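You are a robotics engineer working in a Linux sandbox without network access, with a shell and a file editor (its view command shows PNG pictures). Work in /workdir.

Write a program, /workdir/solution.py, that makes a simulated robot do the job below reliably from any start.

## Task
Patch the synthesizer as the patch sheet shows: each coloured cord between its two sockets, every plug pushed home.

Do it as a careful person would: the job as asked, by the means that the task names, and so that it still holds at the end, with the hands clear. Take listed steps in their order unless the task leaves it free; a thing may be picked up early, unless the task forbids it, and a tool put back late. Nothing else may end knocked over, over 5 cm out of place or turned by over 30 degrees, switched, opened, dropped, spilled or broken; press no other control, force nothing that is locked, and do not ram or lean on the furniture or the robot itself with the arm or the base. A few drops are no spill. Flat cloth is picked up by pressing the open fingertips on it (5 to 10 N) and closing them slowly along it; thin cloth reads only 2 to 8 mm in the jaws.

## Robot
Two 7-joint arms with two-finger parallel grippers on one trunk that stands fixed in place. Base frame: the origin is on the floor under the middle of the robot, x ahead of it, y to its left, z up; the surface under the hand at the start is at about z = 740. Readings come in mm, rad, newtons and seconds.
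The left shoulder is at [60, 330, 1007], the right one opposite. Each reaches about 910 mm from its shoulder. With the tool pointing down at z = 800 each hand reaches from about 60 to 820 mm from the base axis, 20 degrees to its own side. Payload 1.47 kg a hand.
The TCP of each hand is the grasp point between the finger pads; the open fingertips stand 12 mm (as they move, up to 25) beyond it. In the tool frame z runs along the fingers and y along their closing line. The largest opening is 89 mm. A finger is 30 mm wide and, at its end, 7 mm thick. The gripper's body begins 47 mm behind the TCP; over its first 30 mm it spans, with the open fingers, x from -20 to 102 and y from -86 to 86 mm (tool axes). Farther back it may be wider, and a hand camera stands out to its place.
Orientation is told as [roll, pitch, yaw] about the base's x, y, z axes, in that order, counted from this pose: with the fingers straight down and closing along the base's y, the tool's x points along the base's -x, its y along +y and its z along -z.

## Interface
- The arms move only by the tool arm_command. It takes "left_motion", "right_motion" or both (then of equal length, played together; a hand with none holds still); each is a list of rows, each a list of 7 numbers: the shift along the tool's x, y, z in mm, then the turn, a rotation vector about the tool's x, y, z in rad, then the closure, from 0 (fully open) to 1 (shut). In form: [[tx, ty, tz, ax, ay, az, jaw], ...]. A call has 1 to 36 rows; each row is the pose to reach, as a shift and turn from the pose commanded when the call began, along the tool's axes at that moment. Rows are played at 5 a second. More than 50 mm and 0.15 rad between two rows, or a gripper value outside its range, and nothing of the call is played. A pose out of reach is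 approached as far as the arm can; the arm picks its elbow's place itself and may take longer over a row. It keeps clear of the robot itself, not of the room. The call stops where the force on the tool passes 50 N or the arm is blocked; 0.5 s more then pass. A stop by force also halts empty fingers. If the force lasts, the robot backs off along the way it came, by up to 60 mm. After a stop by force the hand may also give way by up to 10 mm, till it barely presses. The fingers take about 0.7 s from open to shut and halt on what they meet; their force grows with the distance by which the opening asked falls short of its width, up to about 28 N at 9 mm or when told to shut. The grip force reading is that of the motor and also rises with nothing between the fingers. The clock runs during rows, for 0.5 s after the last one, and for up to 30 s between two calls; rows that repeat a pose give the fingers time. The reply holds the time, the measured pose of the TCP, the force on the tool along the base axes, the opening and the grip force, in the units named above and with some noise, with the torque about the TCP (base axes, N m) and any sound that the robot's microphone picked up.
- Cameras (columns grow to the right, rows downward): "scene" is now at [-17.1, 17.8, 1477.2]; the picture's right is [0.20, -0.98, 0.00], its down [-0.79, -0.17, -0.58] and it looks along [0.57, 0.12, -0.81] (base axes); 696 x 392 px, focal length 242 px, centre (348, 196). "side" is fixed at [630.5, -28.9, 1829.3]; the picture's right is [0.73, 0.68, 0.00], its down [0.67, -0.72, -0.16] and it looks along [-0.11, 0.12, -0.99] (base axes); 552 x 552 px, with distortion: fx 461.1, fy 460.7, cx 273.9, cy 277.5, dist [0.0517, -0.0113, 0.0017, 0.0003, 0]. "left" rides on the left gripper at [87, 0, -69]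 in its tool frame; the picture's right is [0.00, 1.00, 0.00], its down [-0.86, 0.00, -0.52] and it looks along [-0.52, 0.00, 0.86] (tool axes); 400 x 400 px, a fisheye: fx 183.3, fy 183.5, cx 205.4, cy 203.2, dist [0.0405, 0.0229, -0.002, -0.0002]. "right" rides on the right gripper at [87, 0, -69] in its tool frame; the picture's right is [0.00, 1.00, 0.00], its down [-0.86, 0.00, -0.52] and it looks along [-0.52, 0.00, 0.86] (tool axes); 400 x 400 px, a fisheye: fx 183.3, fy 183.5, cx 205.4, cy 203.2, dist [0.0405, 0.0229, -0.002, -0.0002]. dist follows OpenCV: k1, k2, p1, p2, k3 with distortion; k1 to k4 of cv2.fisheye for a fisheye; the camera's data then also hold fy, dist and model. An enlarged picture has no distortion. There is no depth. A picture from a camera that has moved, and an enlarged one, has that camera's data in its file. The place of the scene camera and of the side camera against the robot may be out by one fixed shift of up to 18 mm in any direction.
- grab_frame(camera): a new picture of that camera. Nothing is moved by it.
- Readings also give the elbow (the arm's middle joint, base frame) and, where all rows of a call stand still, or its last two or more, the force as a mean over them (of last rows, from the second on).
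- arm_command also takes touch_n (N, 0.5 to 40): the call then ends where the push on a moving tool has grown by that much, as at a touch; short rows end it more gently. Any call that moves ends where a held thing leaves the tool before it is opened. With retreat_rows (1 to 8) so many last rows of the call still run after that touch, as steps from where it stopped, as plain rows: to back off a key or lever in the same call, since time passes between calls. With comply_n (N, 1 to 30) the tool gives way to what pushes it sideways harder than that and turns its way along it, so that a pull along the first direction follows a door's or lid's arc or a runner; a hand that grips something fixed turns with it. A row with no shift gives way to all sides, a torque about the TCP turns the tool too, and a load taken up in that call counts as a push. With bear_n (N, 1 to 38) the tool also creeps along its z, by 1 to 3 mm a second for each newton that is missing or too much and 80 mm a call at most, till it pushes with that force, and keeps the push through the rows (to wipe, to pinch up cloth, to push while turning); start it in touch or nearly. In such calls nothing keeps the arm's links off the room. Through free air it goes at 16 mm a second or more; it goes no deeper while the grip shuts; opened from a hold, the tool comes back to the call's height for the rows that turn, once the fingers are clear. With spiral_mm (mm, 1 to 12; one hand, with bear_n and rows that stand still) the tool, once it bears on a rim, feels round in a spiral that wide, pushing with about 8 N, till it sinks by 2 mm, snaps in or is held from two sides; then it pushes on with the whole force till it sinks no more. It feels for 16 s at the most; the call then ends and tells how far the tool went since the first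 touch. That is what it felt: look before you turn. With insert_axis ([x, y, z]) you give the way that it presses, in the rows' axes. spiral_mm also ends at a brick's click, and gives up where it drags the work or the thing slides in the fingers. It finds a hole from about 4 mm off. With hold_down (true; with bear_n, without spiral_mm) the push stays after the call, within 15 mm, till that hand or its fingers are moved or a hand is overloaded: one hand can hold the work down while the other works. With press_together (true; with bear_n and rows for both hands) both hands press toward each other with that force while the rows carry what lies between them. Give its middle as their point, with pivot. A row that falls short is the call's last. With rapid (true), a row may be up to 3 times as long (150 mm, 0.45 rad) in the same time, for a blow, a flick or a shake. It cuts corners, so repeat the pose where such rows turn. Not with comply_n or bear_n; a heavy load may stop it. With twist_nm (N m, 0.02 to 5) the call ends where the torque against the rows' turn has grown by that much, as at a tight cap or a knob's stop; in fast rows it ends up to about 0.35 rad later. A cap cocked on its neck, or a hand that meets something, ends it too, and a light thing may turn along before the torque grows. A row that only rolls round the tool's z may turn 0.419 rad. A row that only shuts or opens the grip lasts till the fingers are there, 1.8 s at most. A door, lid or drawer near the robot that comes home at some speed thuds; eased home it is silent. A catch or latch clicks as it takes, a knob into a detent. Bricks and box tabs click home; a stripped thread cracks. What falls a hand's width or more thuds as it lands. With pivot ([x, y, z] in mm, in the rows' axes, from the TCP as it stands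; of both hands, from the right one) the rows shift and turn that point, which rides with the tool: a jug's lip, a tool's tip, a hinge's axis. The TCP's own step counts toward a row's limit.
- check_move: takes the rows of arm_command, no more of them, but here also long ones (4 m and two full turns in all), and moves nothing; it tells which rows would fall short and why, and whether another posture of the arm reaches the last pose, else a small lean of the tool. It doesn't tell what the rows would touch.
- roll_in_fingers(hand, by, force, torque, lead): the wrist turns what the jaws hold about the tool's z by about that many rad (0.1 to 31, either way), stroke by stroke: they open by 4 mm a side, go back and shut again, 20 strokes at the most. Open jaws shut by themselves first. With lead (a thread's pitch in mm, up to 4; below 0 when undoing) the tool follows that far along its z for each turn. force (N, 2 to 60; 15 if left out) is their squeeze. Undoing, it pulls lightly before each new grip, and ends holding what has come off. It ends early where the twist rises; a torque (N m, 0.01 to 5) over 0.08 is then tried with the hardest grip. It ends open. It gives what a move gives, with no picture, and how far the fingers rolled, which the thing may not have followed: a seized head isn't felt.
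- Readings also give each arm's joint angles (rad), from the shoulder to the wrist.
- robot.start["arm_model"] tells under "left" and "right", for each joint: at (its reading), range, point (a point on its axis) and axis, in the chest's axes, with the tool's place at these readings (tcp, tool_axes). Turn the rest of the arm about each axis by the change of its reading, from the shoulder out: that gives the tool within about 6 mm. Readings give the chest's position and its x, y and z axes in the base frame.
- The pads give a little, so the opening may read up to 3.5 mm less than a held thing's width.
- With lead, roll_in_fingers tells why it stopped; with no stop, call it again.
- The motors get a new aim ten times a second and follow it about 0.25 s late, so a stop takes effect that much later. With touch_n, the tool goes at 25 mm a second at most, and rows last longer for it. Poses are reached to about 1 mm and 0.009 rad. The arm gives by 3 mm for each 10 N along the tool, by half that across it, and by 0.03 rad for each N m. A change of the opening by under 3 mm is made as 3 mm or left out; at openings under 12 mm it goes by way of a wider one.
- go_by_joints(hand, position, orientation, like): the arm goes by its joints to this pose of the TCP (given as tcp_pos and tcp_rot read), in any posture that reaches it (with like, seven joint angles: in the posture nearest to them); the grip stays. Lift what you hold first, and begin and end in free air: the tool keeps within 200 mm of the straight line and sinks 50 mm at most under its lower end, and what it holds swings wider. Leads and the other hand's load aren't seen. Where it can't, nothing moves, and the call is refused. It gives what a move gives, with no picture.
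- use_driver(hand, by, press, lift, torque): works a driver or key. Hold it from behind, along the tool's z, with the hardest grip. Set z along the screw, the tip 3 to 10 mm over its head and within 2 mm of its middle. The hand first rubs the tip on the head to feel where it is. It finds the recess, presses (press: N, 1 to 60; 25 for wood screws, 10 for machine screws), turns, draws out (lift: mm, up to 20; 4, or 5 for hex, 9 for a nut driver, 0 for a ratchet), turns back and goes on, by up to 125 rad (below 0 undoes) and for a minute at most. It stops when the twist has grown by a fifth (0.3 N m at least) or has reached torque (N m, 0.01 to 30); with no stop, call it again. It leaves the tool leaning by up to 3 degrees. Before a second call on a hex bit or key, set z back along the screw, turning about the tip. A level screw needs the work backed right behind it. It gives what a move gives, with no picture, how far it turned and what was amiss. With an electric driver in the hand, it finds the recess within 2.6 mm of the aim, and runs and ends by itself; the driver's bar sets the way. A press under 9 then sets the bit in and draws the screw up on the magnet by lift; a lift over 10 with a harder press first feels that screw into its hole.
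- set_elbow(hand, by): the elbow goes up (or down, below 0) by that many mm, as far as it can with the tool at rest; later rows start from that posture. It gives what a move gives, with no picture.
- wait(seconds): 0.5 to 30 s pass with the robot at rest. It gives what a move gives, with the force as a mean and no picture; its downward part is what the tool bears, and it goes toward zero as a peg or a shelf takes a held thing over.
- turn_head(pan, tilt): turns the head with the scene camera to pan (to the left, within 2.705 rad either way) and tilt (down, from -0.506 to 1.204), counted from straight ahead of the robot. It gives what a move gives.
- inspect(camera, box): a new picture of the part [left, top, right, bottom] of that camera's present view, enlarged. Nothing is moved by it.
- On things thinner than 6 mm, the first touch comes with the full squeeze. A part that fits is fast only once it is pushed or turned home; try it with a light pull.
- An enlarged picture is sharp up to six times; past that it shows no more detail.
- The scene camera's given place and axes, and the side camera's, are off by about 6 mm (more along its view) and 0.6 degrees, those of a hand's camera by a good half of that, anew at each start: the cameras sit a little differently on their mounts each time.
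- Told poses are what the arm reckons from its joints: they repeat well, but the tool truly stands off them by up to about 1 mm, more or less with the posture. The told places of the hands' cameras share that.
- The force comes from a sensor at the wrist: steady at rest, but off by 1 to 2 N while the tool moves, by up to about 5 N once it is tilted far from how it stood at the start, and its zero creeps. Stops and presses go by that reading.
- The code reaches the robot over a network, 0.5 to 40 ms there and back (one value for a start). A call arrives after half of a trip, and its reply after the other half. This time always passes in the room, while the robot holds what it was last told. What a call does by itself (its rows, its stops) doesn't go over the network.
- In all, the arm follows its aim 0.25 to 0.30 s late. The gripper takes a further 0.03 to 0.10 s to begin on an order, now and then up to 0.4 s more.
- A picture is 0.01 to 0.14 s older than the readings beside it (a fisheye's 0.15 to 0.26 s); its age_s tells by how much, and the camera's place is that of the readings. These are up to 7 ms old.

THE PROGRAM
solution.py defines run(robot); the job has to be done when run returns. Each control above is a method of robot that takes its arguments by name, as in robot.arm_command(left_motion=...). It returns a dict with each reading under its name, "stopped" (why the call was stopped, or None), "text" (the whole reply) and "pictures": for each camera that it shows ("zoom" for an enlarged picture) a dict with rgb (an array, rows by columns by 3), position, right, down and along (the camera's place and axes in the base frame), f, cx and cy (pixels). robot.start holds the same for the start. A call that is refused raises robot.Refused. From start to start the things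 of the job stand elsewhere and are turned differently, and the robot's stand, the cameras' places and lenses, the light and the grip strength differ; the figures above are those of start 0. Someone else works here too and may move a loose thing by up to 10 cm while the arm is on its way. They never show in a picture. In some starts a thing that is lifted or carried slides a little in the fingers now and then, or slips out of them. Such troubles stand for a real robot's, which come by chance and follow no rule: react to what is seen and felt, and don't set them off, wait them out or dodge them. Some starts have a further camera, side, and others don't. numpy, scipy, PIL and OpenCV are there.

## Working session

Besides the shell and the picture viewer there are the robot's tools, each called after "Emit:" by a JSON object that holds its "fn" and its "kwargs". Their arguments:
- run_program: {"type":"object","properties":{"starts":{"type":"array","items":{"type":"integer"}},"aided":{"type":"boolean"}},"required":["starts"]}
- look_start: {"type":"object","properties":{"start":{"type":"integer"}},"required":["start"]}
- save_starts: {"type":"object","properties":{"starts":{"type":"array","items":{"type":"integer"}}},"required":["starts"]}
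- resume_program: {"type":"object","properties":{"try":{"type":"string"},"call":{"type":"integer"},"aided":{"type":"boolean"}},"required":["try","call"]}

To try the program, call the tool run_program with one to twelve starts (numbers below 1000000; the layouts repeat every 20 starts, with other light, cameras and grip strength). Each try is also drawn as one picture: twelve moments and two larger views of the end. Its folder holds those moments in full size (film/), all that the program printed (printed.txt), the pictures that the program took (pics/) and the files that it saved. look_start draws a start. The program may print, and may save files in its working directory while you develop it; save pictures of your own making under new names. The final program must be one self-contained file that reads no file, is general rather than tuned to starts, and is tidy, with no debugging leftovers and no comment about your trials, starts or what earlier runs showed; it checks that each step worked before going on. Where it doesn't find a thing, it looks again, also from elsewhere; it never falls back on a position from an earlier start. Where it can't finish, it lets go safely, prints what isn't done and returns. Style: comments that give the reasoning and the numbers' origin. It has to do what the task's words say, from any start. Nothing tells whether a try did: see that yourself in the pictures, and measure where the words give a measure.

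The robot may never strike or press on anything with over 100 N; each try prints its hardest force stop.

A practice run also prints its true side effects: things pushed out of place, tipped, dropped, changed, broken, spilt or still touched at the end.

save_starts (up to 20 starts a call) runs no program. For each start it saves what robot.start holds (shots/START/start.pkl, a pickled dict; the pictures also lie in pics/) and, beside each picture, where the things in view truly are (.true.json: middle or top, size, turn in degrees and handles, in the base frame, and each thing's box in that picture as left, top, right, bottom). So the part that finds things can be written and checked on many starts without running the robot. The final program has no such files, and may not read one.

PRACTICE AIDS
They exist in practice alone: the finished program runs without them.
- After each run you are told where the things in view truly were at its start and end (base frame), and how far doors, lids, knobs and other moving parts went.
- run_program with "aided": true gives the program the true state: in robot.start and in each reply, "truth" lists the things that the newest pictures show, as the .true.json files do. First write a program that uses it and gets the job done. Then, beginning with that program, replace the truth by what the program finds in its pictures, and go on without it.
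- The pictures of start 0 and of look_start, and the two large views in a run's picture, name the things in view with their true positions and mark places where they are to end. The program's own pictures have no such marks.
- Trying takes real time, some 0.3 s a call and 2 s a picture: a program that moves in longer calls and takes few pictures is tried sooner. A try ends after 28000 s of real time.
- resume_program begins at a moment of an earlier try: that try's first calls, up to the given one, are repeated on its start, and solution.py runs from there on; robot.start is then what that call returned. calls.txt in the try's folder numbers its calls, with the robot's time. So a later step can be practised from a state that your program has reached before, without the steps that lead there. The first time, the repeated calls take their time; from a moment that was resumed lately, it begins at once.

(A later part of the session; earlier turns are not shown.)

```bash
cd /workdir; cat src/60_plan.py
```

```text
# ---------------------------------------------------------------------------------------------------- planning

# The picker's 30 mm wide fingers cover the pin from 5 mm before the body on. Shut, they end 25.3 mm beyond the TCP.
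# Their ends are rounded and ride over a pin that they take too high, so they go 10 mm under its axis, or to the table.
PINCH, PINCH_DEPTH, FINGER_LENGTH = 25.0, 15.0, 25.3
# The setter holds the body's back 20 mm, which keeps its fingertips 10 mm off the panel and leaves the cord 40 mm
# to bend out under the palm.
PAD_ON_PLUG, PAD_ON_TOOL = -14.0, 16.0
GRIP_LENGTH = PAD_ON_PLUG - BODY_BACK + FINGER_LENGTH - PAD_ON_TOOL
TETHER = 190.0   # how far apart two plugs' tails may be, 25 mm up the cord each: 267 mm of cord, less 25 to spare
DANGLE_Z = 1060.0  # with one plug this high the other hangs free
NO_WAY = 40.0    # a cost from which on a move is not tried
DETOUR = 15.0    # the cost of laying a plug down elsewhere first


def worse(value, good, bad):
    """A cost that is 0 up to good and grows as a square, to NO_WAY at bad."""
    return NO_WAY * np.maximum(0, (value - good) / (bad - good)) ** 2


def pinch_pose(plug, facing, lean, floor):
    """The picker's pose on a lying plug's pin. Its camera is on the cord's side for facing = 1, on the tip's for -1;
    its top leans toward the tip by lean."""
    ahead = heading(azimuth(plug.axis))
    down = -np.multiply.outer(np.cos(lean), UP) - np.multiply.outer(np.sin(lean), ahead)
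    pose = Pose(plug.at(PINCH) - PINCH_DEPTH * down, axes(down, -np.multiply.outer(facing, ahead)))
    corner = pose.place[..., 2] - FINGER_LENGTH * np.cos(lean) - 15 * np.abs(np.sin(lean))
    return pose + np.multiply.outer(np.maximum(0, floor - corner), UP)


def viewpoints(grasp, facing):
    """Two poses from which the picker's camera looks steeply down on the plug's body, past its own fingers."""
    return [grasp.shifted(np.multiply.outer(facing - 1, [35, 0, 0]) + [0, aside, -65]) for aside in (35, -35)]


def pinched(tool, plug, roll):
    """The plug's pose in the picker's axes once the jaws have centred it. A plug's z points to its tip; its x is the
    side that the setter's camera will be on, here so far round the plug from the picker's y."""
    middle, axis = tool.inverse().point(plug.middle), plug.axis @ tool.axes
    return Pose(middle * [1, 0, 1], axes(axis * [1, 0, 1], np.array([0, 1, 0])) @ turn(np.multiply.outer(roll, UP)))


def grip_pose(lean):
    """The setter's pose in the plug's axes. Leaning toward the shoulder gives 270 mm more reach a radian."""
    return Pose(PAD_ON_PLUG * UP, turn(np.multiply.outer(lean, [0, 1, 0]))).shifted(-PAD_ON_TOOL * UP)


def upright(socket, height, yaw):
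    """The pose of a plug whose tip is so high over a socket."""
    return Pose(socket + (height + TIP) * UP, axes(-UP, heading(yaw)))


def approach(plug_pose, lean):
    """The setter's way onto a plug, from the upper side so that the cord is brushed down: wait, look, near, hold."""
    offsets = [55, 0, -100], [25, 0, -45], [8, 0, -8], [0, 0, 0]
    return [plug_pose.shifted(offset) @ grip_pose(lean) for offset in offsets]


def withdrawal(tool):
    """The picker's way off a plug that it has handed over."""
    rise = np.multiply.outer(np.maximum(0, 1000 - tool.place[..., 2]), UP)
    return [tool.shifted(-70 * UP), tool.shifted(-120 * UP) + rise]


def plug_yaw(pose):
    """The heading of a plug's x once its tip is tilted straight down."""
    return azimuth(pose.x + pose.x[..., 2:] / (1 - pose.z[..., 2:]) * pose.z)


def dome(radius, top):
    """How high a plug's tip is carried at that distance from its cord's fast end: as high as the cord allows, for
    finished loops stand up to 110 mm over the panel, and a pin that drags one along pinches it."""
    return np.clip(np.sqrt(np.maximum((TETHER - 10) ** 2 - radius ** 2, 0)) - 30, 60, top)


def roundabout(lying, meeting, goal, anchor, top):
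    """The poses by which a plug goes from the hand-over to its socket while its cord is fast at anchor, and the twist
    that the cord has then. It goes round the anchor in the sense in which it turns itself: the other way round, its
    cord would wind about the pin and keep it from going home."""
    first, start, end = (azimuth(pose.place - anchor) for pose in (lying, meeting, goal))
    spin = wrap(plug_yaw(goal) - plug_yaw(meeting))
    arc = wrap(plug_yaw(meeting) - start) + spin - wrap(plug_yaw(goal) - end)
    vias = []
    for share in (0.15, 0.45, 0.75):
        radius = np.clip((1 - share) * span(meeting.place - anchor) + share * span(goal.place - anchor), 70, 160)
        place = anchor + radius[:, None] * heading(start + share * arc)
        place[:, 2] = PANEL_Z + TIP + dome(radius, top)
        vias.append(Pose(place, meeting.toward(goal, share).axes))
    # A flat arch that is swung round one foot turns its other foot twice as far.
    twist = (wrap(azimuth(lying.z) - first) + wrap(plug_yaw(meeting) - plug_yaw(lying)) + spin
             - 2 * (wrap(start - first) + arc))
    return vias, twist


@functools.cache
def parking(arm, hand):
    """The posture in which a hand is out of the head camera's way and of the other hand's."""
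    return arm.posture(Pose([340, 430 * SIDE[hand], 1080], axes(-UP, heading(0.0))))[0]


class Planner:
    """Chooses among many ways of doing each step by following them all with the arms' models."""

    def __init__(self, arms, room):
        self.arms, self.room = arms, room
        self.parked = {hand: arms[hand].balls(parking(arms[hand], hand)) for hand in HANDS}
        self.random, self.whim = np.random.default_rng(0), 0.0

    def varied(self, cost):
        """The costs, shuffled a little for a step that has failed, so that it is not done the same way again."""
        return cost + self.whim * self.random.random(np.shape(cost))

    def reach(self, hand, points):
        return span(points - self.arms[hand].shoulder)

    def raised(self, hand, pose, z):
        """The pose lifted to z and drawn in as far as the reach shrinks: 715 mm at z = 850, 610 at 1100."""
        out = pose.place - self.arms[hand].shoulder
        excess = np.maximum(0, span(out) - np.interp(z, (850, 1100), (690, 570)))
        return pose + (np.multiply.outer(z - pose.place[..., 2], UP) - excess[..., None] * heading(azimuth(out)))

    def cost(self, hand, q, miss):
        balls = self.arms[hand].balls(q)
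        return (self.arms[hand].strain(q) + worse(miss, 0.002, 0.01) + self.room.crowding(balls)
                + worse(gap(balls, self.parked[OTHER[hand]]), 20, -20))

    def follow(self, hand, poses, q=None):
        """Follow the poses from the postures q, or from the best for the first pose. Gives the postures at all the
        poses and the cost of the worst moment."""
        arm = self.arms[hand]
        q, miss = arm.posture(poses[0]) if q is None else (q, 0.0)
        postures, cost = [q], self.cost(hand, q, miss)
        for start, end in zip(poses, poses[1:]):
            count = int(np.ceil(start.stride(end, 80, 0.35) + 1e-6))
            for share in np.arange(1, count + 1) / count:
                pose = start.toward(end, share)
                q, miss = arm.solve(pose, np.broadcast_to(q, (*pose.place.shape[:-1], 7)), 4, 0.1)
                cost = np.maximum(cost, self.cost(hand, q, miss))
            postures.append(q)
        return postures, cost

    def picks(self, hand, plug, tethered):
        """The ways to pinch a plug and to lift it, the best for each way that the hand can face."""
        # Upright fingers reach deepest; they lean only for a steep plug, or for the sake of the arm.
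        slope = -np.arcsin(plug.axis[2])
        facing, extra = choices((1.0, -1.0), (0.0, 0.1, -0.1, 0.2, -0.2))
        lean = np.clip(slope - np.clip(slope, -0.22, 0.22) + extra, -0.35, 0.35)
        grasp = pinch_pose(plug, facing, lean, self.room.floor(plug.at(PINCH)))
        path = [self.raised(hand, grasp, 940.0), *viewpoints(grasp, facing), grasp]
        if tethered:
            path.append(grasp + 80 * UP)
        else:
            # The cord is drawn out from under whatever lies on it, then lifted till its other end hangs free, and
            # taken to the front along the case's side.
            panel = self.room.panel
            path.append(grasp + (30 * heading(azimuth(plug.axis)) + 45 * UP))
            path.append(self.raised(hand, grasp + -60 * panel.back, DANGLE_Z))
            behind = np.maximum(0, (path[-1].place - panel.middle) @ panel.back - CASE[0] + 140)
            path.append(path[-1] + -np.multiply.outer(behind, panel.back))
        postures, cost = self.follow(hand, path)
        cost = self.varied(cost + 10 * np.abs(extra) + 600 * np.maximum(0, extra) * np.clip(slope, 0, 0.2)
                           + (facing < 0) + worse(self.reach(hand, grasp.place), 600, 1100))
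        best = {min(np.flatnonzero(facing == way), key=cost.__getitem__) for way in (1, -1)}
        return [Plan(cost=cost[i], picker=hand, facing=facing[i], above=postures[0][i], grasp=grasp[i],
                     lift=[pose[i] for pose in path[4:]], lifted=postures[-1][i]) for i in best if cost[i] < NO_WAY]

    def landing(self, socket, partner, colour):
        """The heading from a socket in which the cord's other plug had best lie, and its cost. That plug has to be
        on free table, and a hand has to be able to pass it on from there to the partner socket."""
        room = self.room
        place, goal = room.panel.socket(*socket), room.panel.socket(*partner)
        ways = np.arange(36) * np.pi / 18
        line = place + np.multiply.outer([125, 160, 195, 230, 260], heading(ways))
        line[..., 2] = TABLE_Z
        # The farther that plug has to go round this one, the more the cord gets twisted.
        cost = (worse(np.abs(wrap(ways - azimuth(goal - place))), 2.0, 4.8) + np.cos(ways - room.panel.yaw) + 1
                + worse(room.panel.outside(line[0]), 80, -40) + worse(inside(room.table, line[3]), 60, -20)
                + worse(room.sheet.distance(line[3]), 200, 50) + worse(room.free(line[:2], colour).min(0), 30, -70)
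                + worse(room.free(line[2:], colour).min(0), 60, -30))
        options = []
        for hand in HANDS:
            reach = self.reach(hand, line[2])
            total = self.varied(cost + worse(reach, 600, 900) + worse(reach, 330, 150)
                                + worse(self.reach(OTHER[hand], goal), 690, 800))
            options.append((total.min(), hand, total.argmin()))
        best, back = (ways[min(options)[2]], 2 * NO_WAY), azimuth(place - goal)
        for total, hand, i in sorted(options):
            plug = Plug(colour, line[2, i] + BODY_R * UP, heading(ways[i]))
            for pick in self.picks(hand, plug, True) if total < best[1] else ():
                plan = total < best[1] and self.transfer(pick, plug, partner, room.anchor(socket), back)
                sequel = max(plan.cost - 10, 0) if plan else NO_WAY  # an easy hand-over costs up to 10
                best = min(best, (ways[i], total + sequel), key=lambda option: option[1])
        return best

    def insertions(self, hand, socket, cord_way, height):
        """The ways to hold a plug over and in a socket; its cord leaves the hand on the side away from the camera."""
        yaw, lean = choices(np.arange(18) * np.pi / 9, (0.0, 0.15, -0.15, 0.3, -0.3))
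        place = self.room.panel.socket(*socket)
        path = [upright(place, h, yaw) @ grip_pose(lean) for h in (height, BODY_FRONT - TIP)]
        postures, cost = self.follow(hand, path)
        cost = self.varied(cost + 8 * np.abs(lean) + worse(np.abs(wrap(yaw + np.pi - cord_way)), 0.5, 6.0))
        best = np.argsort(cost)[:12]
        best = best[cost[best] < NO_WAY]
        return yaw[best], lean[best], postures[0][best], cost[best]

    def extraction(self, socket):
        """The hand, yaw and lean with which to take hold of a standing plug."""
        colour = self.room.plugged.pop(socket)  # the fingers need not keep clear of this one
        options = [(cost, hand, yaw, lean) for hand in HANDS
                   for yaw, lean, _, cost in zip(*self.insertions(hand, socket, self.room.panel.yaw + np.pi, 60))]
        self.room.plugged[socket] = colour
        if not options:
            raise Trouble(f"no hand reaches the standing {colour} plug")
        return min(options)[1:]

    def meetings(self, plug, anchor):
        """Poses of a plug for the hand-over, and their costs. It points down at a slant so that its cord hangs to
        one side. A cord that is fast at anchor has to lead there, without being swept through the standing plugs."""
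        if anchor is None:
            x, y, way = choices((320, 380, 440, 500), (-220, -75, 75, 220), np.arange(12) * np.pi / 6)
            places = np.column_stack([x, y, np.full(len(x), DANGLE_Z - 40)])
        else:
            radius, z, around, aside = choices((130, 170, 210), (860, 900), np.arange(18) * np.pi / 9, (-0.6, 0, 0.6))
            places, way = anchor + radius[:, None] * heading(around), around + aside
            places[:, 2] = z
        poses = Pose(places, axes(np.sin(0.6) * heading(way) - np.cos(0.6) * UP, UP))
        if anchor is None:  # should it slip, the cord has to fall on the table
            hanging = places - 60 * heading(way)
            cost = worse(self.room.panel.outside(hanging), 90, -30) + worse(inside(self.room.table, hanging), 150, -30)
        else:
            cost = (worse(np.linalg.norm(poses.point((TAIL - 25) * UP) - anchor, axis=1), TETHER - 15, TETHER + 15)
                    + worse(self.room.panel.outside(places), 70, -40) + 2 * np.abs(aside)
                    + worse(np.abs(wrap(around - azimuth(plug.middle - anchor))), 0.8, 3.0))
        return poses[cost < NO_WAY / 2], self.varied(cost[cost < NO_WAY / 2])

    def transfer(self, pick, plug, socket, anchor, cord_way):
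        """The best way from a pick to a socket, or None. cord_way is the heading from the socket to the anchor, or
        to where the other plug is to lie."""
        picker, setter = pick.picker, OTHER[pick.picker]
        place = self.room.panel.socket(*socket)
        top = np.interp(self.reach(setter, place), (665, 690), (120, 60))  # the reach shrinks with the height
        height = self.room.hurdle(socket, cord_way) if anchor is None else dome(span(place - anchor), top)
        yaw, lean, over, set_cost = self.insertions(setter, socket, cord_way, height)
        poses, cost = self.meetings(plug, anchor)
        if not len(yaw) or not len(cost):
            return None
        # Crossed exactly, the setter's knuckle would graze the picker's camera; 0.45 rad to either side clears it.
        index, roll = choices(np.arange(len(cost)), (0.45, -0.45, np.pi + 0.45, np.pi - 0.45))
        offer = poses[index] @ pinched(pick.grasp, plug, roll).inverse()
        # The picker turns by less than 2.4 rad and never holds the plug from below.
        keep = (np.linalg.norm(rotvec(pick.lift[-1].axes.T @ offer.axes), axis=1) < 2.4) & (offer.z[:, 2] < 0.45)
        if not keep.any():
            return None
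        index, roll, offer = index[keep], roll[keep], offer[keep]
        (_, *offered), pick_cost = self.follow(picker, [pick.lift[-1], offer, *withdrawal(offer)], pick.lifted)
        offered.append((offered[-1] + parking(self.arms[picker], picker)) / 2)
        # A wrist that reaches round to the setter's side would have to go home under the setter's arm.
        pick_cost = (pick_cost + cost[index] + np.linalg.norm(offer.place - pick.lift[-1].place, axis=1) / 400
                     + worse(-SIDE[picker] * offer.point(-250 * UP)[:, 1], 0, 220))

        m, s = choices(np.argsort(pick_cost)[:60], np.arange(len(yaw)))
        meeting, goal = poses[index[m]], upright(place, height, yaw[s])
        if anchor is None:  # the dangling plug touches down tip first 230 mm out, and topples as the hand goes on
            vias, twist = [upright(place + 280 * heading(cord_way), DANGLE_Z - 110 - PANEL_Z, yaw[s])], 0.0
        else:
            vias, twist = roundabout(pick.grasp @ pinched(pick.grasp, plug, roll[m]), meeting, goal, anchor, top)
        path = [pose @ grip_pose(lean[s]) for pose in (goal, *vias[::-1])] + approach(meeting, lean[s])[::-1]
        postures, carry_cost = self.follow(setter, path, over[s])
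        taking = [self.arms[setter].balls(q) for q in postures[-4:]]
        giving = [self.arms[picker].balls(q[m]) for q in offered]
        apart = np.min([gap(balls, giving[0]) for balls in taking] + [gap(taking[0], balls) for balls in giving], 0)
        total = (pick.cost + pick_cost[m] + set_cost[s] + carry_cost + worse(apart, 10, -4)
                 + np.linalg.norm(rotvec(flip(meeting.axes) @ goal.axes), axis=1) / 2 + worse(np.abs(twist), 2.6, 8.5))
        i = total.argmin()
        if total[i] > NO_WAY:
            return None
        twist = twist + 0 * total  # DBG
        return Plan(**{**vars(pick), "cost": total[i]}, plug=plug, socket=socket, roll=roll[m[i]], meeting=meeting[i],
                    twist=twist[i],  # DBG
                    wait=postures[-1][i], lean=lean[s[i]], yaw=yaw[s[i]], vias=[via[i] for via in vias], height=height,
                    top=top if anchor is None else height)

    def laying(self, hand, start, q, held, colour, socket, way):
        """The best way from the pose start to lay a held plug down, as poses, and its cost. A cord that is fast in
        a socket is laid from there toward the heading way; a free one is laid out in front of the case, toward the
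        other hand."""
        room = self.room
        if socket is not None:
            aside, radius = choices((0, 0.3, -0.3, 0.6, -0.6), (190, 205))
            way = way + aside
            places = room.panel.socket(*socket) + radius[:, None] * heading(way)
            cost = (5 * np.abs(aside) + (radius < 200) + worse(room.free(places, colour), 50, -70)
                    + worse(room.panel.outside(places), 70, -10))
        else:
            x, y, way = choices(np.arange(280, 561, 40), (-180, -90, 0, 90), -np.pi / 2 + np.arange(-3, 4) * 0.3)
            places, way = np.column_stack([x, y * SIDE[hand], x * 0]), way * SIDE[hand]
            line = places - np.multiply.outer(np.arange(-40, 380, 30), heading(way))
            cost = (worse(self.reach(OTHER[hand], places), 540, 760) + worse(room.free(line, colour).min(0), 40, -90)
                    + worse(inside(room.table, line).min(0), 70, 0) + worse(room.panel.outside(line).min(0), 70, 0))
        # The plug comes down as flat as the hand allows: a setter, whose z is the plug's, slants at 0.8 rad.
        slant = 0.8 * (held.z[2] > 0.7)
        lying = axes(np.cos(slant) * heading(way) - np.sin(slant) * UP, UP)
        lying = Pose(places * [1, 1, 0] + (TABLE_Z + BODY_R + 1 + TIP * np.sin(slant)) * UP, lying)
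        down = min((lying @ Pose(0 * UP, turn(roll * UP)) @ held.inverse() for roll in np.arange(4) * np.pi / 2),
                   key=lambda tool: tool.z[0, 2] - 0.1 * tool.x[0, 2])
        corner = down.place[:, 2] + FINGER_LENGTH * down.z[:, 2] - 15 * np.abs(down.x[:, 2])
        down = down + np.multiply.outer(np.maximum(0, TABLE_Z + 1.2 - corner), UP)
        path = [down + 70 * UP, down]
        if socket is None:
            path.insert(0, down + (-270 * heading(way) + (DANGLE_Z - TABLE_Z - 30) * UP))
        cost = cost + self.follow(hand, [start, *path], q)[1]
        return [pose[cost.argmin()] for pose in path], cost.min()
```

```bash
cd /workdir; cat src/50_arm.py src/55_body.py src/58_room.py; cat dev/dbg.py
```

```text
# ---------------------------------------------------------------------------------------------------- kinematics

# The hand as balls (x, y, z, radius in tool axes), fitted to its outline with the fingers half open.
HAND_BALLS = np.array([(0, 0, -18, 30), (0, 48, -42, 20), (0, -48, -42, 20), (0, 18, -78, 38), (0, -18, -78, 38),
                       (0, 0, -122, 48), (-42, 0, -98, 24), (93, 0, -80, 21), (60, 0, -104, 10), (0, 0, -170, 46),
                       (0, 0, -220, 46), (0, 0, -262, 50)], float)
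BALL_R = np.concatenate([HAND_BALLS[:, 3], np.full(9, 55.0)])  # and nine more for the forearm and the upper arm
# The robot lets its two hands come close, but stops well short of an arm, whose elbow it places itself.
WIDE_R = BALL_R + 35 * (BALL_R >= 50)


class Arm:
    """One arm's kinematics, from the robot's own model. All methods also take whole arrays of postures."""

    def __init__(self, model, chest):
        self.at = np.array(model["at"])
        self.low, self.high = np.array(model["range"]).T
        self.points = np.array(model["point"]) + chest
        self.axis = unit(model["axis"])
        self.skew = np.array([np.cross(np.eye(3), a) for a in self.axis])
        self.tool = Pose(np.array(model["tcp"]) + chest, turn(rotvec(np.array(model["tool_axes"]).T)))
        self.shoulder = self.points[0]

    def forward(self, q):
        """The tool's pose, and each joint's point and axis."""
        change = (q - self.at)[..., None, None]
        turns = np.eye(3) + np.sin(change) * self.skew + (1 - np.cos(change)) * (self.skew @ self.skew)
        rotation, shift = np.eye(3), np.zeros(3)
        points, directions = np.empty((2, *q.shape, 3))
        for i in range(7):
            points[..., i, :], directions[..., i, :] = rotation @ self.points[i] + shift, rotation @ self.axis[i]
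            rotation = rotation @ turns[..., i, :, :]
            shift = points[..., i, :] - rotation @ self.points[i]
        return Pose(shift, rotation) @ self.tool, points, directions

    def solve(self, pose, q, steps, tidy):
        """Joint angles for the poses by least steps from q, and how far they miss (1 is a radian or 300 mm).
        With tidy, the spare freedom is spent on keeping the elbow up and the joints off their limits."""
        for left in range(steps, -1, -1):
            now, points, directions = self.forward(q)
            error = np.concatenate([(pose.place - now.place) / 300, rotvec(pose.axes @ flip(now.axes))], -1)
            miss = np.linalg.norm(error, axis=-1)
            if not left:
                return q, miss
            moves = np.concatenate([np.cross(directions, now.place[..., None, :] - points) / 300, directions], -1)
            wish = 4 * (np.maximum(0, self.low + 0.6 - q) - np.maximum(0, q - self.high + 0.6)) - q * np.eye(7)[2]
            wish = wish[..., None] * (tidy if left > steps / 2 else 0)
            damping = (1e-4 + 0.02 * miss ** 2)[..., None, None] * np.eye(6)
            change = (wish + moves @ np.linalg.solve(flip(moves) @ moves + damping,
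                                                     error[..., None] - flip(moves) @ wish))[..., 0]
            q = np.clip(q + change / np.maximum(1, 2 * np.abs(change).max(-1, keepdims=True)), self.low, self.high)

    def strain(self, q):
        """A cost that grows near the joints' limits, a straight wrist, and a stretched elbow (straight at 0.4)."""
        room = np.minimum(q - self.low, self.high - q)
        return (30 * np.sum(np.maximum(0, 0.5 - room) ** 2, -1) + 20 * np.maximum(0, 0.45 - np.abs(q[..., 5])) ** 2
                + 20 * np.maximum(0, 0.95 - q[..., 3]) ** 2 + 0.5 * q[..., 2] ** 2)

    def posture(self, poses):
        """For each of the poses the easiest posture with the elbow up, and how far it misses."""
        roll, spin = choices((0, 1.4, -1.4), (-1.8, 1.8))
        swing = azimuth(poses.place - self.shoulder)[..., None] * self.axis[0, 2]
        seeds = np.stack(np.broadcast_arrays(swing, 0.2, 0.0, 1.6, roll, 1.2, spin), -1).reshape(-1, 7)
        q, miss = self.solve(Pose(np.repeat(poses.place.reshape(-1, 3), 6, 0),
                                  np.repeat(poses.axes.reshape(-1, 3, 3), 6, 0)), seeds, 20, 0.3)
        best = (self.strain(q) + 1e3 * miss).reshape(-1, 6).argmin(1) + np.arange(0, len(q), 6)
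        return q[best].reshape(*swing.shape[:-1], 7), miss[best].reshape(swing.shape[:-1])

    def balls(self, q):
        """The middles of the balls that stand for the hand and the arm; BALL_R has their radii."""
        tool, points, _ = self.forward(q)
        return np.concatenate([tool.place[..., None, :] + HAND_BALLS[:, :3] @ flip(tool.axes),
                               np.linspace(points[..., 3, :], points[..., 4, :], 6, axis=-2),
                               np.linspace(points[..., 1, :], points[..., 2, :], 3, axis=-2)], -2)


def gap(balls, others):
    """The least distance between two arms."""
    squares = np.sum(balls ** 2, -1)[..., None] + np.sum(others ** 2, -1)[..., None, :] - 2 * balls @ flip(others)
    return (np.sqrt(np.abs(squares)) - np.maximum(WIDE_R[:, None] + BALL_R, BALL_R[:, None] + WIDE_R)).min((-1, -2))


# ---------------------------------------------------------------------------------------------------- the robot

TOOL_AT_ZERO = np.diag([-1.0, 1.0, -1.0])  # the tool's axes at roll = pitch = yaw = 0
FULL_OPENING = 89.0
YIELD = 0.35  # mm a newton: an arm gives by about 0.7, and half of that keeps a correction from swinging
LENS = Pose([87, 0, -69], axes([-0.516, 0, 0.857], np.array([0, 1, 0])))  # a hand's camera, from the description


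def log(body, *words):  # DBG
    print("%6.1f" % body.reading["t"], *[np.round(w, 2) if isinstance(w, (float, np.ndarray)) else w[:17] if isinstance(w, str) and w.startswith("stopped") else w for w in words], file=open("log.txt", "a"), flush=True)  # DBG
class Body:
    """The robot's controls in terms of poses."""

    def __init__(self, robot):
        self.robot, self.reading = robot, robot.start
        chest = np.array(robot.start["chest position"])
        self.arms = {hand: Arm(robot.start["arm_model"][hand], chest) for hand in HANDS}
        self.opening = {hand: FULL_OPENING for hand in HANDS}
        self.lenses = {name: robot.start["pictures"][name] for name in ("scene", *HANDS)}
        self.fix = {name: np.zeros(6) for name in self.lenses}

    def pose(self, hand):
        return Pose(self.reading[hand + "_tcp_pos"],
                    Rotation.from_euler("xyz", self.reading[hand + "_tcp_rot"]).as_matrix() @ TOOL_AT_ZERO)

    def joints(self, hand):
        return np.array(self.reading[hand + "_joint angles"])

    def width(self, hand):
        return self.reading[hand + "_gripper_width"]

    def force(self, hand):
        return np.array(self.reading[hand + "_contact_force"])

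    def rest(self, seconds=0.5):
        self.reading = self.robot.wait(seconds=seconds)

    def rows(self, hand, poses):
        """A row for each pose. Rows count from the pose last commanded, which is the measured one only in free air;
        giving poses as offsets from the measured one keeps whatever push there is."""
        offsets = [self.pose(hand).inverse() @ pose for pose in poses]
        closure = 1 - self.opening[hand] / FULL_OPENING
        return {hand + "_motion": [[*at.place.tolist(), *rotvec(at.axes).tolist(), closure] for at in offsets]}

    def command(self, **arguments):
        try:
            self.reading = self.robot.arm_command(**arguments)
        except self.robot.Refused as refusal:
            raise Trouble(f"a move was refused ({refusal})") from refusal
        if "heard" in self.reading["text"]: log(self, "   note", re.findall("heard.*", self.reading["text"]))  # DBG
        return self.reading["stopped"]

    def play(self, hand, poses, **options):
        return self.command(**self.rows(hand, poses), **options)

    def between(self):
        return (self.pose("left").place + self.pose("right").place) / 2

    def carry(self, goal, squeeze):
        """Take the point between the hands to goal in steps of 3 mm, while they hold something between them: the
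        left one bears the force squeeze, the right one its opposite, and they share the rest evenly. They move only
        with a good hold, and go no lower once the thing rests."""
        for _ in range(40):
            left, right = (self.force(hand) for hand in HANDS)
            way, excess = goal - self.between(), (left - right) / 2 - squeeze
            way[2] = max(way[2], YIELD * (left + right)[2])
            log(self, "carry", way, left, right, self.reading["stopped"] and " " + self.reading["stopped"])  # DBG
            if np.linalg.norm(way) < 2 and np.linalg.norm(excess) < 3:
                return
            shift, give = limit(way, 3) * (np.linalg.norm(excess) < 10), limit(YIELD * excess, 4)
            self.command(**self.rows("left", 3 * [self.pose("left") + (shift + give)]),
                         **self.rows("right", 3 * [self.pose("right") + (shift - give)]))

    def glide(self, hand, *poses, step=40.0, twist=0.12, opening=None, settle=0, **options):
        """Go through the poses in straight lines, easing in and out. Returns why it was stopped, if it was."""
        if opening is not None:
            self.opening[hand] = float(opening)
        path = [self.pose(hand), *poses]
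        ends = np.cumsum([0] + [max(a.stride(b, step, twist), 1e-6) for a, b in zip(path, path[1:])])
        count = int(np.ceil(ends[-1] + (1 if ends[-1] > 2 else 0)))
        pace = np.ones(count)
        pace[[0, -1]] = 0.5
        rows = []
        for at in ends[-1] * np.cumsum(pace) / pace.sum():
            leg = min(int(np.searchsorted(ends, at)), len(poses)) - 1
            rows.append(path[leg].toward(path[leg + 1], (at - ends[leg]) / (ends[leg + 1] - ends[leg])))
        rows += rows[-1:] * settle
        # The rows of one call turn by less than half a turn, so that their rotation vectors never wrap.
        for part in np.array_split(np.arange(len(rows)), -(-len(rows) // min(36, int(2.9 / twist)))):
            stopped = self.play(hand, [rows[i] for i in part], **options)
            if stopped or self.pose(hand).stride(rows[part[-1]], 12, 0.08) > 1:
                self.log_stop(hand, stopped, rows[part[-1]], options)  # DBG
                return stopped or "it fell short"
        return None
    def log_stop(self, hand, stopped, goal, options):  # DBG
        if not stopped or options.get("touch_n", 0) != 3: log(self, "stop", hand, options.get("touch_n"), self.pose(hand).place, self.pose(hand).place - goal.place, self.force(hand), " " + str(stopped)[11:80], *([] if stopped else [self.joints(hand)]))  # DBG

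    def move(self, hand, *poses, **options):
        """A glide that has to arrive."""
        stopped = self.glide(hand, *poses, **options)
        if stopped:
            raise Trouble(f"the {hand} hand did not get where it was sent ({stopped[:70]})")

    def grip(self, hand, opening):
        self.opening[hand] = float(opening)
        self.play(hand, [self.pose(hand)])
        return self.width(hand)

    def release(self, hand, opening):
        """Open, and wait till the arm has sprung to the pose that it was told."""
        self.grip(hand, opening)
        self.rest()

    def swing(self, hand, q):
        """Go by the joints to a posture."""
        tool = self.arms[hand].forward(q)[0]
        angles = Rotation.from_matrix(tool.axes @ TOOL_AT_ZERO).as_euler("xyz")
        try:
            self.reading = self.robot.go_by_joints(hand=hand, position=tool.place.tolist(),
                                                   orientation=angles.tolist(), like=q.tolist())
        except self.robot.Refused as refusal:
            raise Trouble(f"the {hand} arm found no way ({refusal})") from refusal
        if self.reading["stopped"]:
            raise Trouble(f"the {hand} arm was stopped ({self.reading['stopped']})")

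    def turn_head(self, pan, tilt):
        self.reading = self.robot.turn_head(pan=pan, tilt=tilt)
        self.lenses["scene"] = self.robot.grab_frame(camera="scene")["pictures"]["scene"]

    def camera(self, name):
        """A camera's pose before calibration. A hand's is reckoned from the tool's pose, so that what it sees is
        placed exactly relative to the tool; the place that the pictures tell strays by 0.7 mm from that."""
        if name == "scene":
            lens = self.lenses[name]
            return Pose(lens["position"], np.column_stack([lens["right"], lens["down"], lens["along"]]))
        return self.pose(name) @ LENS

    def look(self, name, points, margin):
        """An enlarged picture that holds the points with margin mm around them."""
        lens, camera = self.lenses[name], self.camera(name)
        local = camera.inverse().point(np.atleast_2d(points))
        if name == "scene":
            flat, depth = local[:, :2] / local[:, 2:], local[:, 2:]
        else:  # a fisheye: the distance from the picture's centre goes with the angle
            aside = np.linalg.norm(local[:, :2], axis=1, keepdims=True) + 1e-6
            angle = np.arctan2(aside, local[:, 2:])
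            flat = local[:, :2] / aside * angle * (1 + lens["dist"][0] * angle ** 2 + lens["dist"][1] * angle ** 4)
            depth = np.linalg.norm(local, axis=1, keepdims=True)
        pixels, room = [lens["cx"], lens["cy"]] + lens["f"] * flat, lens["f"] * margin / depth
        size = np.array(lens["rgb"].shape[1::-1])
        box = [*np.clip((pixels - room).min(0), 0, size - 20), *np.clip((pixels + room).max(0), 20, size)]
        picture = self.robot.inspect(camera=name, box=[float(b) for b in box])["pictures"]["zoom"]
        return View(picture, camera.place, camera.axes).fixed(self.fix[name])


# ---------------------------------------------------------------------------------------------------- the room

class Room:
    """What is known of the table and the things on it."""

    def __init__(self, panel, sheet, table):
        self.panel, self.sheet, self.table = panel, sheet, table
        self.home = panel.middle
        self.plugged = {}  # socket: colour
        self.litter = {}   # colour: the points of the table where that cord was last seen

    def floor(self, point):
        return PANEL_Z if self.panel.outside(point) < 0 else TABLE_Z

    def anchor(self, socket):
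        """Where the cord of a plug in this socket can first bend."""
        return self.panel.socket(*socket) + (BODY_FRONT - TAIL + 25) * UP

    def free(self, points, but):
        """The level distance from the points to the nearest lying cord of any colour but one, up to 200 mm."""
        spots = np.vstack([[[1e4, 1e4]], *(spots for colour, spots in self.litter.items() if colour != but)])
        return np.minimum(spatial.cKDTree(spots).query(points[..., :2])[0], 200)

    def corner_over(self, colour):
        """The corner of the case that a cord was last seen to lie within 60 mm of, or None."""
        distances = span(self.panel.corners()[:, None, :2] - self.litter[colour]).min(1, initial=np.inf)
        return self.panel.corners()[distances.argmin()] if distances.min() < 60 else None

    def leeway(self):
        """How far the case is from the sheet's foot."""
        return self.sheet.distance(np.linspace(*self.panel.corners()[2:], 9) + (TABLE_Z - PANEL_Z) * UP).min()

    def hurdle(self, socket, way):
        """How high the tip of a cord's first plug is carried to a socket. Plugs stand 40 mm high, but the lower it
        comes in, from the heading way, the less the other one is dragged after it."""
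        place = self.panel.socket(*socket)
        near = [distance_to_segment(self.panel.socket(*s), place, place + 200 * heading(way)) for s in self.plugged]
        return 60.0 if min(near, default=99) < 26 else 30.0

    def crowding(self, balls):
        """The cost of an arm's nearness to the table, the case, its plugs, the sheet and the robot's trunk."""
        height, aside = balls[..., 2], self.panel.outside(balls)
        behind = (balls - self.panel.middle) @ self.panel.back > 1.5 * ROW_PITCH  # there the knobs stand, 20 mm high
        case = np.hypot(np.maximum(aside, 0), np.maximum(height - PANEL_Z - 20 * behind, 0))
        hard = np.minimum(height - TABLE_Z, case)
        for socket in self.plugged:
            place = self.panel.socket(*socket)
            hard = np.minimum(hard, distance_to_segment(balls, place, place + 25 * UP) + 2)
        trunk = (balls[..., 0] - BALL_R)[..., :len(HAND_BALLS)].min(-1)
        # The fingers' ball has to come close. For the rest of the arm, the cords that arch over the panel count too.
        arches = np.hypot(np.maximum(aside + 20, 0), np.maximum(height - PANEL_Z - 90, 0)) - BALL_R
        return (worse((hard - BALL_R)[..., 0], 5, -10) + worse((hard - BALL_R)[..., 1:].min(-1), 22, -8)
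                + worse((self.sheet.distance(balls) - BALL_R).min(-1), 50, 10) + worse(trunk, 170, 90)
                + bool(self.plugged) * np.clip(-arches[..., 3:].min(-1) / 15, 0, 3))




# ---- development only: state snapshots so that a try can be resumed at any step
import pickle, os
class Counted:
    def __init__(self, robot, n):
        self.r, self.n, self.start, self.Refused = robot, n, robot.start, robot.Refused
    def __getattr__(self, name):
        def call(**k):
            self.n += 1
            return getattr(self.r, name)(**k)
        return call
def _keep(self):
    robot, self.body.robot = self.body.robot, None
    reading, self.body.reading = self.body.reading, None
    pickle.dump(self, open("state_%d.pkl" % robot.n, "wb"))
    self.body.robot, self.body.reading = robot, reading
    self.log("---- call", robot.n)
Patcher.keep = _keep
class _Unpickler(pickle.Unpickler):
    def find_class(self, module, name):
        return globals()[name] if name in ("Patcher", "Body", "Arm", "Pose", "Room", "Panel", "Sheet", "Planner", "Plug") else super().find_class(module, name)
class _Pickler(pickle.Pickler):
    pass
def restore(robot, path):
    p = _Unpickler(open(path, "rb")).load()
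    p.body.robot, p.body.reading = Counted(robot, int(path.split("_")[-1][:-4])), robot.start
    return p
import sys, types
_m = sys.modules.setdefault("patchsol", types.ModuleType("patchsol"))
for _c in (Patcher, Body, Arm, Pose, Room, Panel, Sheet, Planner, Plug):
    _c.__module__ = "patchsol"; setattr(_m, _c.__name__, _c)
RESUME = None
def run(robot):
    p = restore(robot, RESUME) if RESUME else Patcher(Counted(robot, 0))
    try:
        p.work()
    except Trouble as trouble:
        print("Giving up:", trouble)
    if p.room: p.body.look("scene", corners(p.room.panel.middle, 150, 200), 20)
    p.report()
```

```bash
cd /workdir; ls runs | tail -15; cat runs/043_start69/printed.txt | head -40; grep -n "TROUBLE\|UNPLUG\|---- call\|hover\|plan " runs/043_start69/log.txt | cut -c1-200 | head -80; cat dev/t21.py; cat dev/t22.py
```

```text
041_start77
041_start79
042_start58
043_start119
043_start60
043_start61
043_start62
043_start64
043_start65
043_start66
043_start67
043_start68
043_start69
043_start78
043_start99
Trying again: the left arm found no way (it found no way there; nothing moved)
Trying again: the yellow plug does not come out
Trying again: the yellow plug is held back by a cord
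Trying again: the yellow plug is held back by a cord
Trying again: the yellow plug is held back by a cord
Trying again: the yellow plug is held back by a cord
Trying again: the yellow plug is held back by a cord
Trying again: the yellow plug is held back by a cord
Trying again: the yellow plug is held back by a cord
Not patched: yellow
3:  27.8 ---- call 22
8:  43.2 plan (0, 0) c19.4 [ 0. -0. -1.] [ 440.  -75. 1020.] -120.0 2.69 0.15 -40.0 30.0 tw 0.0
14: 110.1 hover 13.7 [0.1 0.2 0. ] [ 0.38  0.79  0.08  1.16 -0.02  1.05 -0.26]
40: 150.4 ---- call 78
45: 159.3 plan (0, 1) c8.3 [ 0.  0. -1.] [529.87  31.97 860.  ] -145.62 2.69 0.15 -80.0 60.0 tw -5.44
51: 194.4 hover 13.7 [0.2 0.1 0. ] [ 0.53  0.96 -0.18  0.78  0.28  1.32 -1.02]
73: 230.9 ---- call 123
78: 240.8 plan (1, 5) c12.0 [ 0.1   0.01 -1.  ] [ 440.   75. 1020.] -120.0 2.69 0.3 -60.0 30.0 tw 0.0
84: 314.8 hover 13.7 [0.4 0.2 0. ] [ 0.56  1.04  0.35  0.83 -0.23  1.02 -0.26]
107: 352.7 ---- call 176
112: 359.7 plan (1, 4) c6.1 [ 0.  0. -1.] [502.88 -82.11 860.  ] 140.0 0.45 0.15 120.0 120.0 tw 47.79
118: 396.1 hover 13.7 [-0.1  0.6 -0.1] [ 0.3   0.52 -0.06  1.31  0.18  1.35 -1.9 ]
136: 427.5 ---- call 217
141: 436.9 plan (1, 1) c6.4 [ 0. -0. -1.] [ 380.   75. 1020.] 120.0 0.45 0.0 80.0 30.0 tw 0.0
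147: 495.1 hover 13.3 [-0.1  0.4  0.1] [ 0.48  0.84  0.03  1.05 -0.02  1.26 -0.89]
167: 528.3 ---- call 266
172: 535.8 plan (0, 2) c11.0 [ 0. -0. -1.] [535.07  35.73 900.  ] 125.62 0.45 0.15 0.0 74.89 tw 243.01
178: 580.6 hover 13.3 [ 0.6  0.6 -0.4] [ 0.64  0.7  -0.33  1.22  0.17  1.11  0.33]
199: 614.6 ---- call 310
204: 630.0 plan (1, 3) c9.1 [ 0.  0. -1.] [ 440.  -75. 1020.] 120.0 0.45 0.0 40.0 30.0 tw 0.0
210: 702.9 hover 13.3 [ 0.3  0.4 -0.2] [ 0.16  0.63  0.29  1.42 -0.19  1.12 -0.21]
228: 732.6 ---- call 358
233: 742.6 plan (1, 0) c6.5 [ 0. -0. -1.] [515.05   9.36 900.  ] 140.0 0.45 0.15 100.0 60.0 tw 61.02
239: 780.2 hover 13.7 [ 0.5  0.6 -0.7] [ 0.55  0.93 -0.12  0.83  0.24  1.35 -1.31]
259: 814.5 ---- call 401
264: 827.2 plan (2, 2) c12.1 [-0.1 -0.  -1. ] [ 380.  -75. 1020.] 180.0 -0.45 0.0 20.0 30.0 tw 0.0
270: 897.7 hover 13.7 [0.2 1.  0.1] [ 0.28  0.61  0.25  1.46 -0.16  1.1   0.21]
288: 927.3 ---- call 449
293: 934.6 plan (0, 3) c11.0 [ 0.08  0.06 -1.  ] [492.49  -5.07 860.  ] 125.62 0.45 0.0 -20.0 120.0 tw 199.39
299: 963.1 TROUBLE the left arm found no way (it found no way there; nothing moved)
300: 990.1 ---- call 477
305: 996.7 plan None c23.0 [-0.16  0.12 -0.98]
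308:1026.9 ---- call 493
313:1034.6 plan (0, 3) c9.8 [ 0.19 -0.05 -0.98] [492.43  -5.1  900.  ] 125.62 0.45 0.15 -20.0 120.0 tw 175.28
319:1077.9 hover 13.7 [0.7 1.  0.3] [ 0.62  0.61 -0.36  1.24  0.11  1.2   0.65]
339:1111.5 ---- call 537
344:1120.8 plan (2, 3) c4.4 [ 0. -0. -1.] [ 380.  220. 1020.] 120.0 0.45 0.0 40.0 30.0 tw 0.0
350:1194.1 hover 13.7 [0.7 0.4 0.1] [ 0.43  0.5  -0.03  1.61  0.02  1.02 -0.31]
374:1234.9 ---- call 594
379:1241.3 plan (0, 5) c7.5 [ 0.1  -0.02 -1.  ] [486.51 -50.67 860.  ] 125.62 0.45 0.0 -40.0 105.87 tw 192.65
385:1288.4 hover 13.7 [ 1.   0.4 -0.2] [ 0.45  0.57 -0.34  1.3   0.18  1.3   0.81]
403:1319.2 ---- call 636
408:1330.4 plan (2, 1) c6.5 [ 0.1  -0.02 -1.  ] [ 380. -220. 1020.] -120.0 2.69 0.0 -80.0 30.0 tw 0.0
414:1412.2 hover 13.3 [ 0.1 -0.1  0.2] [ 0.55  0.71 -0.02  1.26  0.01  1.17 -0.87]
438:1449.0 ---- call 690
443:1458.8 plan (0, 4) c11.1 [ 0. -0. -1.] [461.01 -62.21 900.  ] -125.62 2.69 0.3 -40.0 60.0 tw -44.69
449:1500.8 hover 13.7 [-0.6  0.5  0.2] [ 0.74  1.04 -0.21  0.7   0.22  1.1  -0.11]
575:1690.2 TROUBLE the yellow plug does not come out
577:1705.7 ---- call 869
580:1705.7 UNPLUG yellow
614:1772.7 TROUBLE the yellow plug is held back by a cord
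615:1772.7 ---- call 912
618:1772.7 UNPLUG yellow
651:1838.5 TROUBLE the yellow plug is held back by a cord
652:1838.5 ---- call 953
654:1838.5 UNPLUG yellow
709:1933.5 TROUBLE the yellow plug is held back by a cord
710:1933.5 ---- call 1017
712:1933.5 UNPLUG yellow
746:2001.2 TROUBLE the yellow plug is held back by a cord
747:2001.2 ---- call 1059
749:2001.2 UNPLUG yellow
783:2073.2 TROUBLE the yellow plug is held back by a cord
784:2073.2 ---- call 1101
786:2073.2 UNPLUG yellow
846:2176.0 TROUBLE the yellow plug is held back by a cord
847:2176.0 ---- call 1171
849:2176.0 UNPLUG yellow
883:2242.3 TROUBLE the yellow plug is held back by a cord
884:2242.3 ---- call 1213
"""t21.py LAYOUTS: plan the whole job offline from the first scan of an earlier run"""
import sys,glob,re,time,numpy as np; sys.path.insert(0,'/workdir/dev')
G={'__name__':'sol'}; exec(open('/workdir/dev/lib.py').read()+open('/workdir/dev/dbg.py').read(),G); globals().update({k:v for k,v in G.items() if not k.startswith('__')})
G['log']=lambda *a:None
def first(s):
    d=sorted(glob.glob(f'/workdir/runs/033_start{s}')+glob.glob(f'/workdir/runs/041_start{s}'))[-1]; L=open(d+'/log.txt').read().split('\n')
    n=[int(l.split()[-1]) for l in L if '---- call' in l]
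    p=G['_Unpickler'](open(f'{d}/state_{n[1]}.pkl','rb')).load(); p.room.plugged={}; p.failures.clear(); p.misses=[]
    sc=next(l for l in L if ' scan' in l); full={c[0]:c for c in COLOURS}
    return p,[Plug(full[m[0]],[float(m[1]),float(m[2]),747],heading(np.radians(float(m[3]))),float(m[4])) for m in re.findall(r'(\w)\((-?\d+),(-?\d+),(-?\d+)\|([\d.]+)',sc)]
def rk(p,pl):
    a,b=p.patch[pl.colour]; return 25*max(a[0],b[0])+span(p.room.panel.socket(*a)-p.room.panel.socket(*b))/10
if __name__=='__main__':
  for s in map(int,sys.argv[1:]):
    p,plugs=first(s); R=p.room; out=[]; t=time.time()
    for _ in range(20):
        todo=[q for q in plugs if p.open_sockets(q.colour)]
        if not todo: break
        plan=p.choose(todo)
        if not plan: out.append('NONE'); break
        c=plan.plug.colour; out.append('%s%s%s:%.0f'%(c[0],'%d%d'%plan.socket if plan.socket else 'lay',plan.picker[0].upper(),plan.cost-rk(p,plan.plug)))
        R.litter[c]=np.empty((0,2))
        if not plan.socket:
            pl=plan.lay[-1]@pinched(plan.grasp,plan.plug,0.0); plugs=[q for q in plugs if q.colour!=c]+[Plug(c,pl.place*[1,1,0]+747*UP,heading(azimuth(pl.z)),1)]; p.failures[c]+=1; continue
        p.failures[c]=0; place=R.panel.socket(*plan.socket); way=azimuth(plan.vias[0].place-place); R.plugged[plan.socket]=c
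        q=Plug(c,place*[1,1,0]+(190 if plan.height<40 else 165)*heading(way)+747*UP,heading(way),1)
        plan=p.choose([q]); out[-1]+='(%.0f)'%np.degrees(wrap(way-np.pi))
        out.append('%s:%.0f |'%(plan.picker[0].upper() if plan.socket else 'LAY',plan.cost-rk(p,q)) if plan else 'NONE |')
        R.plugged[p.open_sockets(c)[0]]=c
    print(s,' '.join(out),'%.0fs'%(time.time()-t),flush=True)
import sys,glob,re,time,numpy as np
G={'__name__':'sol'}; exec(open('/workdir/dev/lib.py').read()+open('/workdir/dev/dbg.py').read(),G); globals().update({k:v for k,v in G.items() if not k.startswith('__')})
G['log']=lambda *a:None
def load(run,n): return G['_Unpickler'](open(f'/workdir/runs/{run}/state_{n}.pkl','rb')).load()
if __name__=='__main__':
  for run,n,c,xy,az in (('030_start26',570,'green',(565,-423),-123),('030_start29',None,'green',(547,-370),-132)):
    if n is None:
        n=[int(l.split()[-1]) for l in open(f'/workdir/runs/{run}/log.txt') if '---- call' in l and float(l.split()[0])<1015][-1]
    p=load(run,n); R=p.room; P=p.planner
    fast=p.fast_socket(c); so=p.open_sockets(c)[0]; anchor=R.anchor(fast); way=azimuth(R.panel.socket(*fast)-R.panel.socket(*so))
    print(run,'anchor',anchor.round(),'socket',R.panel.socket(*so).round(),'reach L',P.reach('left',R.panel.socket(*so)).round(),'way',np.degrees(way).round())
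    def best(q):
        out=[]
        for hand in HANDS:
            if P.reach(hand,q.at(PINCH))<800:
                for pick in P.picks(hand,q,True):
                    pl=P.transfer(pick,q,so,anchor,way)
                    out.append('%s%+d pick %.0f -> %s'%(hand[0],pick.facing,pick.cost,pl and '%.0f tw%.0f m%s'%(pl.cost,np.degrees(pl.twist),pl.meeting.place.round())))
        return out
    print(best(Plug(c,np.array([*xy,747.]),heading(np.radians(az)),1)))
    for a in range(-100,-200,-15):
        w=np.radians(a); q=Plug(c,anchor*[1,1,0]+200*heading(w)+747*UP,heading(w),1)
        print(a,q.middle.round(),R.panel.outside(q.middle).round(),best(q))
    print('landing',np.degrees(P.landing(fast,so,c)[0])-360,P.landing(fast,so,c)[1])
```

```bash
cd /workdir; sed -n 438,578p runs/043_start69/log.txt | cut -c1-210 | grep -v "nudge" ; sed -n 3,8p runs/043_start69/log.txt | cut -c1-200; sed -n 293,300p runs/043_start69/log.txt | cut -c1-250; head -3 runs/043_start69/log.txt | cut -c1-300
```

```text
1449.0 ---- call 690
1449.0 track 0.56 0.0
1449.0 scan y(449,85,171|0.58)
1449.0 PLAN yellow (0, 4) right c75.2 f1
1458.8 examine [449.57  85.63 748.19] [-0.98  0.18 -0.03] 0.99 moved [0.45 0.48 1.19] None
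1458.8 plan (0, 4) c11.1 [ 0. -0. -1.] [461.01 -62.21 900.  ] -125.62 2.69 0.3 -40.0 60.0 tw -44.69
1464.7 down stopped in row 7  [0.2  0.21 0.  ] [1.2 0.3 0.3]
1465.6 pinch 6.4 [1.1 0.2 0.2]
1476.8 offered 6.4 [ 0.6  0.5 -0.4] [-0.19  0.61  0.31  1.86  0.89  1.56 -1.92]
1481.1 offer seen [-1.36  2.82  6.45] [-0.02  0.05  1.  ] 1.0 None
1484.2 grip 13.7 [ 2.3  0.7 -0.1] [0.3 0.6 0.2]
1500.8 hover 13.7 [-0.6  0.5  0.2] [ 0.74  1.04 -0.21  0.7   0.22  1.1  -0.11]
1500.8 track 0.56 0.0
1503.5 ring None
1504.9 aligned [0.2 0.1 0.6] None
1507.5 feel 0 0 stopped in row 10 6.23 [-0.1  0.3  0.9]
1546.7 shove 7.5 19.34 27.3 [ 0.4 -0.2  2.4]
1569.3 regrip 13.7 0.1
1577.4 stop left None [ 671.8 -149.2  857.1] [ 1.76 -2.1  18.5 ] [0.3 0.6 0.1]   [ 0.75  1.03 -0.17  0.92  0.2   0.88 -0.12]
1578.5 AGAIN
1582.4 brush -140.0 None 19.47
1585.9 brush -5.0 None 17.7
1588.2 stop left 2.5 [ 673.8 -140.   857.8] [  2.13 -12.3    0.29] [0.2 0.2 0.1]   [ 0.67  1.54  0.31 -0.08 -0.29  1.37 -0.05]
1588.2 brush 130.0 None 7.99
1590.7 brush -95.0 None 19.94
1593.4 brush 40.0 None 18.8
1595.3 stop left 2.5 [ 671.1 -147.4  857.8] [ 13.58 -13.84   0.29] [0.2 0.3 0. ]   [ 0.68  1.53  0.3  -0.05 -0.29  1.35 -0.04]
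1595.3 brush 175.0 None 0.64
1597.8 brush -50.0 None 18.71
1600.5 brush 85.0 None 20.67
1604.6 aligned [0.2 0.3 0.2] None
1606.7 feel 0 0 stopped in row 8  1.5 [-0.2  0.7  0.6]
1644.5 shove 7.5 18.93 20.3 [0.2 0.3 1.6]
1666.7 regrip 13.7 0.4
1676.4 stop left None [ 672.  -147.3  830.4] [-0.67  0.65 -3.9 ] [-2.2  3.  -6. ]  row 3 (left hand): the arm was blocked; the commanded pose is now the
1686.8 stop left None [ 671.7 -147.4  831.2] [-1.46  1.04 -3.8 ] [ 0.1  0.3 -4.8]  row 3 (left hand): the arm was blocked; the commanded pose is now the
1690.2 TROUBLE the yellow plug does not come out
1692.5 stop left 9 [ 666.4 -146.2  831.6] [ 222.96 -205.57  -35.96] [-6.9  4.1 -3.6]  row 2 (left hand): the force on the tool changed by as much as was as
1705.7 ---- call 869
1705.7 track 0.55 6.63
  27.8 ---- call 22
  27.8 track 0.75 0.0
  27.8 scan w(647,-311,166|0.98) g(611,418,149|0.88) b(694,147,-178|0.86) g(591,384,149|0.86) r(561,226,174|0.83) r(557,186,173|0.82) p(732,259,-154|0.79) p(718,287,-150|0.79) y(705,-533,173|0.79) y(7
  27.8 PLAN white (0, 0) right c20.3 f1
  43.2 examine [ 646.19 -309.88  746.06] [-0.97  0.24 -0.04] 0.99 moved [-0.89  0.68 -0.94] None
  43.2 plan (0, 0) c19.4 [ 0. -0. -1.] [ 440.  -75. 1020.] -120.0 2.69 0.15 -40.0 30.0 tw 0.0
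 934.6 plan (0, 3) c11.0 [ 0.08  0.06 -1.  ] [492.49  -5.07 860.  ] 125.62 0.45 0.0 -20.0 120.0 tw 199.39
 939.0 down stopped in row 7  [0.25 0.05 0.53] [0.1 0.1 0.7]
 939.9 pinch 6.4 [0.2 0.1 0.2]
 952.4 offered 6.4 [ 2.4  0.8 -1.5] [-0.83  1.7   1.36  1.78 -0.24  1.08 -1.16]
 956.8 offer seen [0.23 0.46 1.31] [-0.01 -0.02  1.  ] 1.0 None
 960.0 grip 13.7 [-0.3  1.1  0.5] [ 3.6  0.9 -1.8]
 963.1 TROUBLE the left arm found no way (it found no way there; nothing moved)
 990.1 ---- call 477
  27.8 panel [647.9  -77.29 790.  ] -0.13 [18, 18, 18, 18, 18] {'scene': [-5.121, -7.485, 8.834, 0.009, -0.006, 0.002], 'left': [0.539, -5.829, -0.74, -0.01, -0.005, -0.013], 'right': [-2.112, -0.025, -8.498, -0.01, 0.001, -0.0]}
  27.8 sheet [ 882.9  -112.29  740.  ] -0.04 260 0 330 {'white': [(0, 0), (0, 1)], 'red': [(0, 2), (1, 1)], 'orange': [(1, 4), (1, 5)], 'yellow': [(0, 4), (2, 1)], 'green': [(0, 5), (2, 3)], 'blue': [(0, 3), (2, 2)], 'purple': [(1, 0), (1, 3)]}
  27.8 ---- call 22
```

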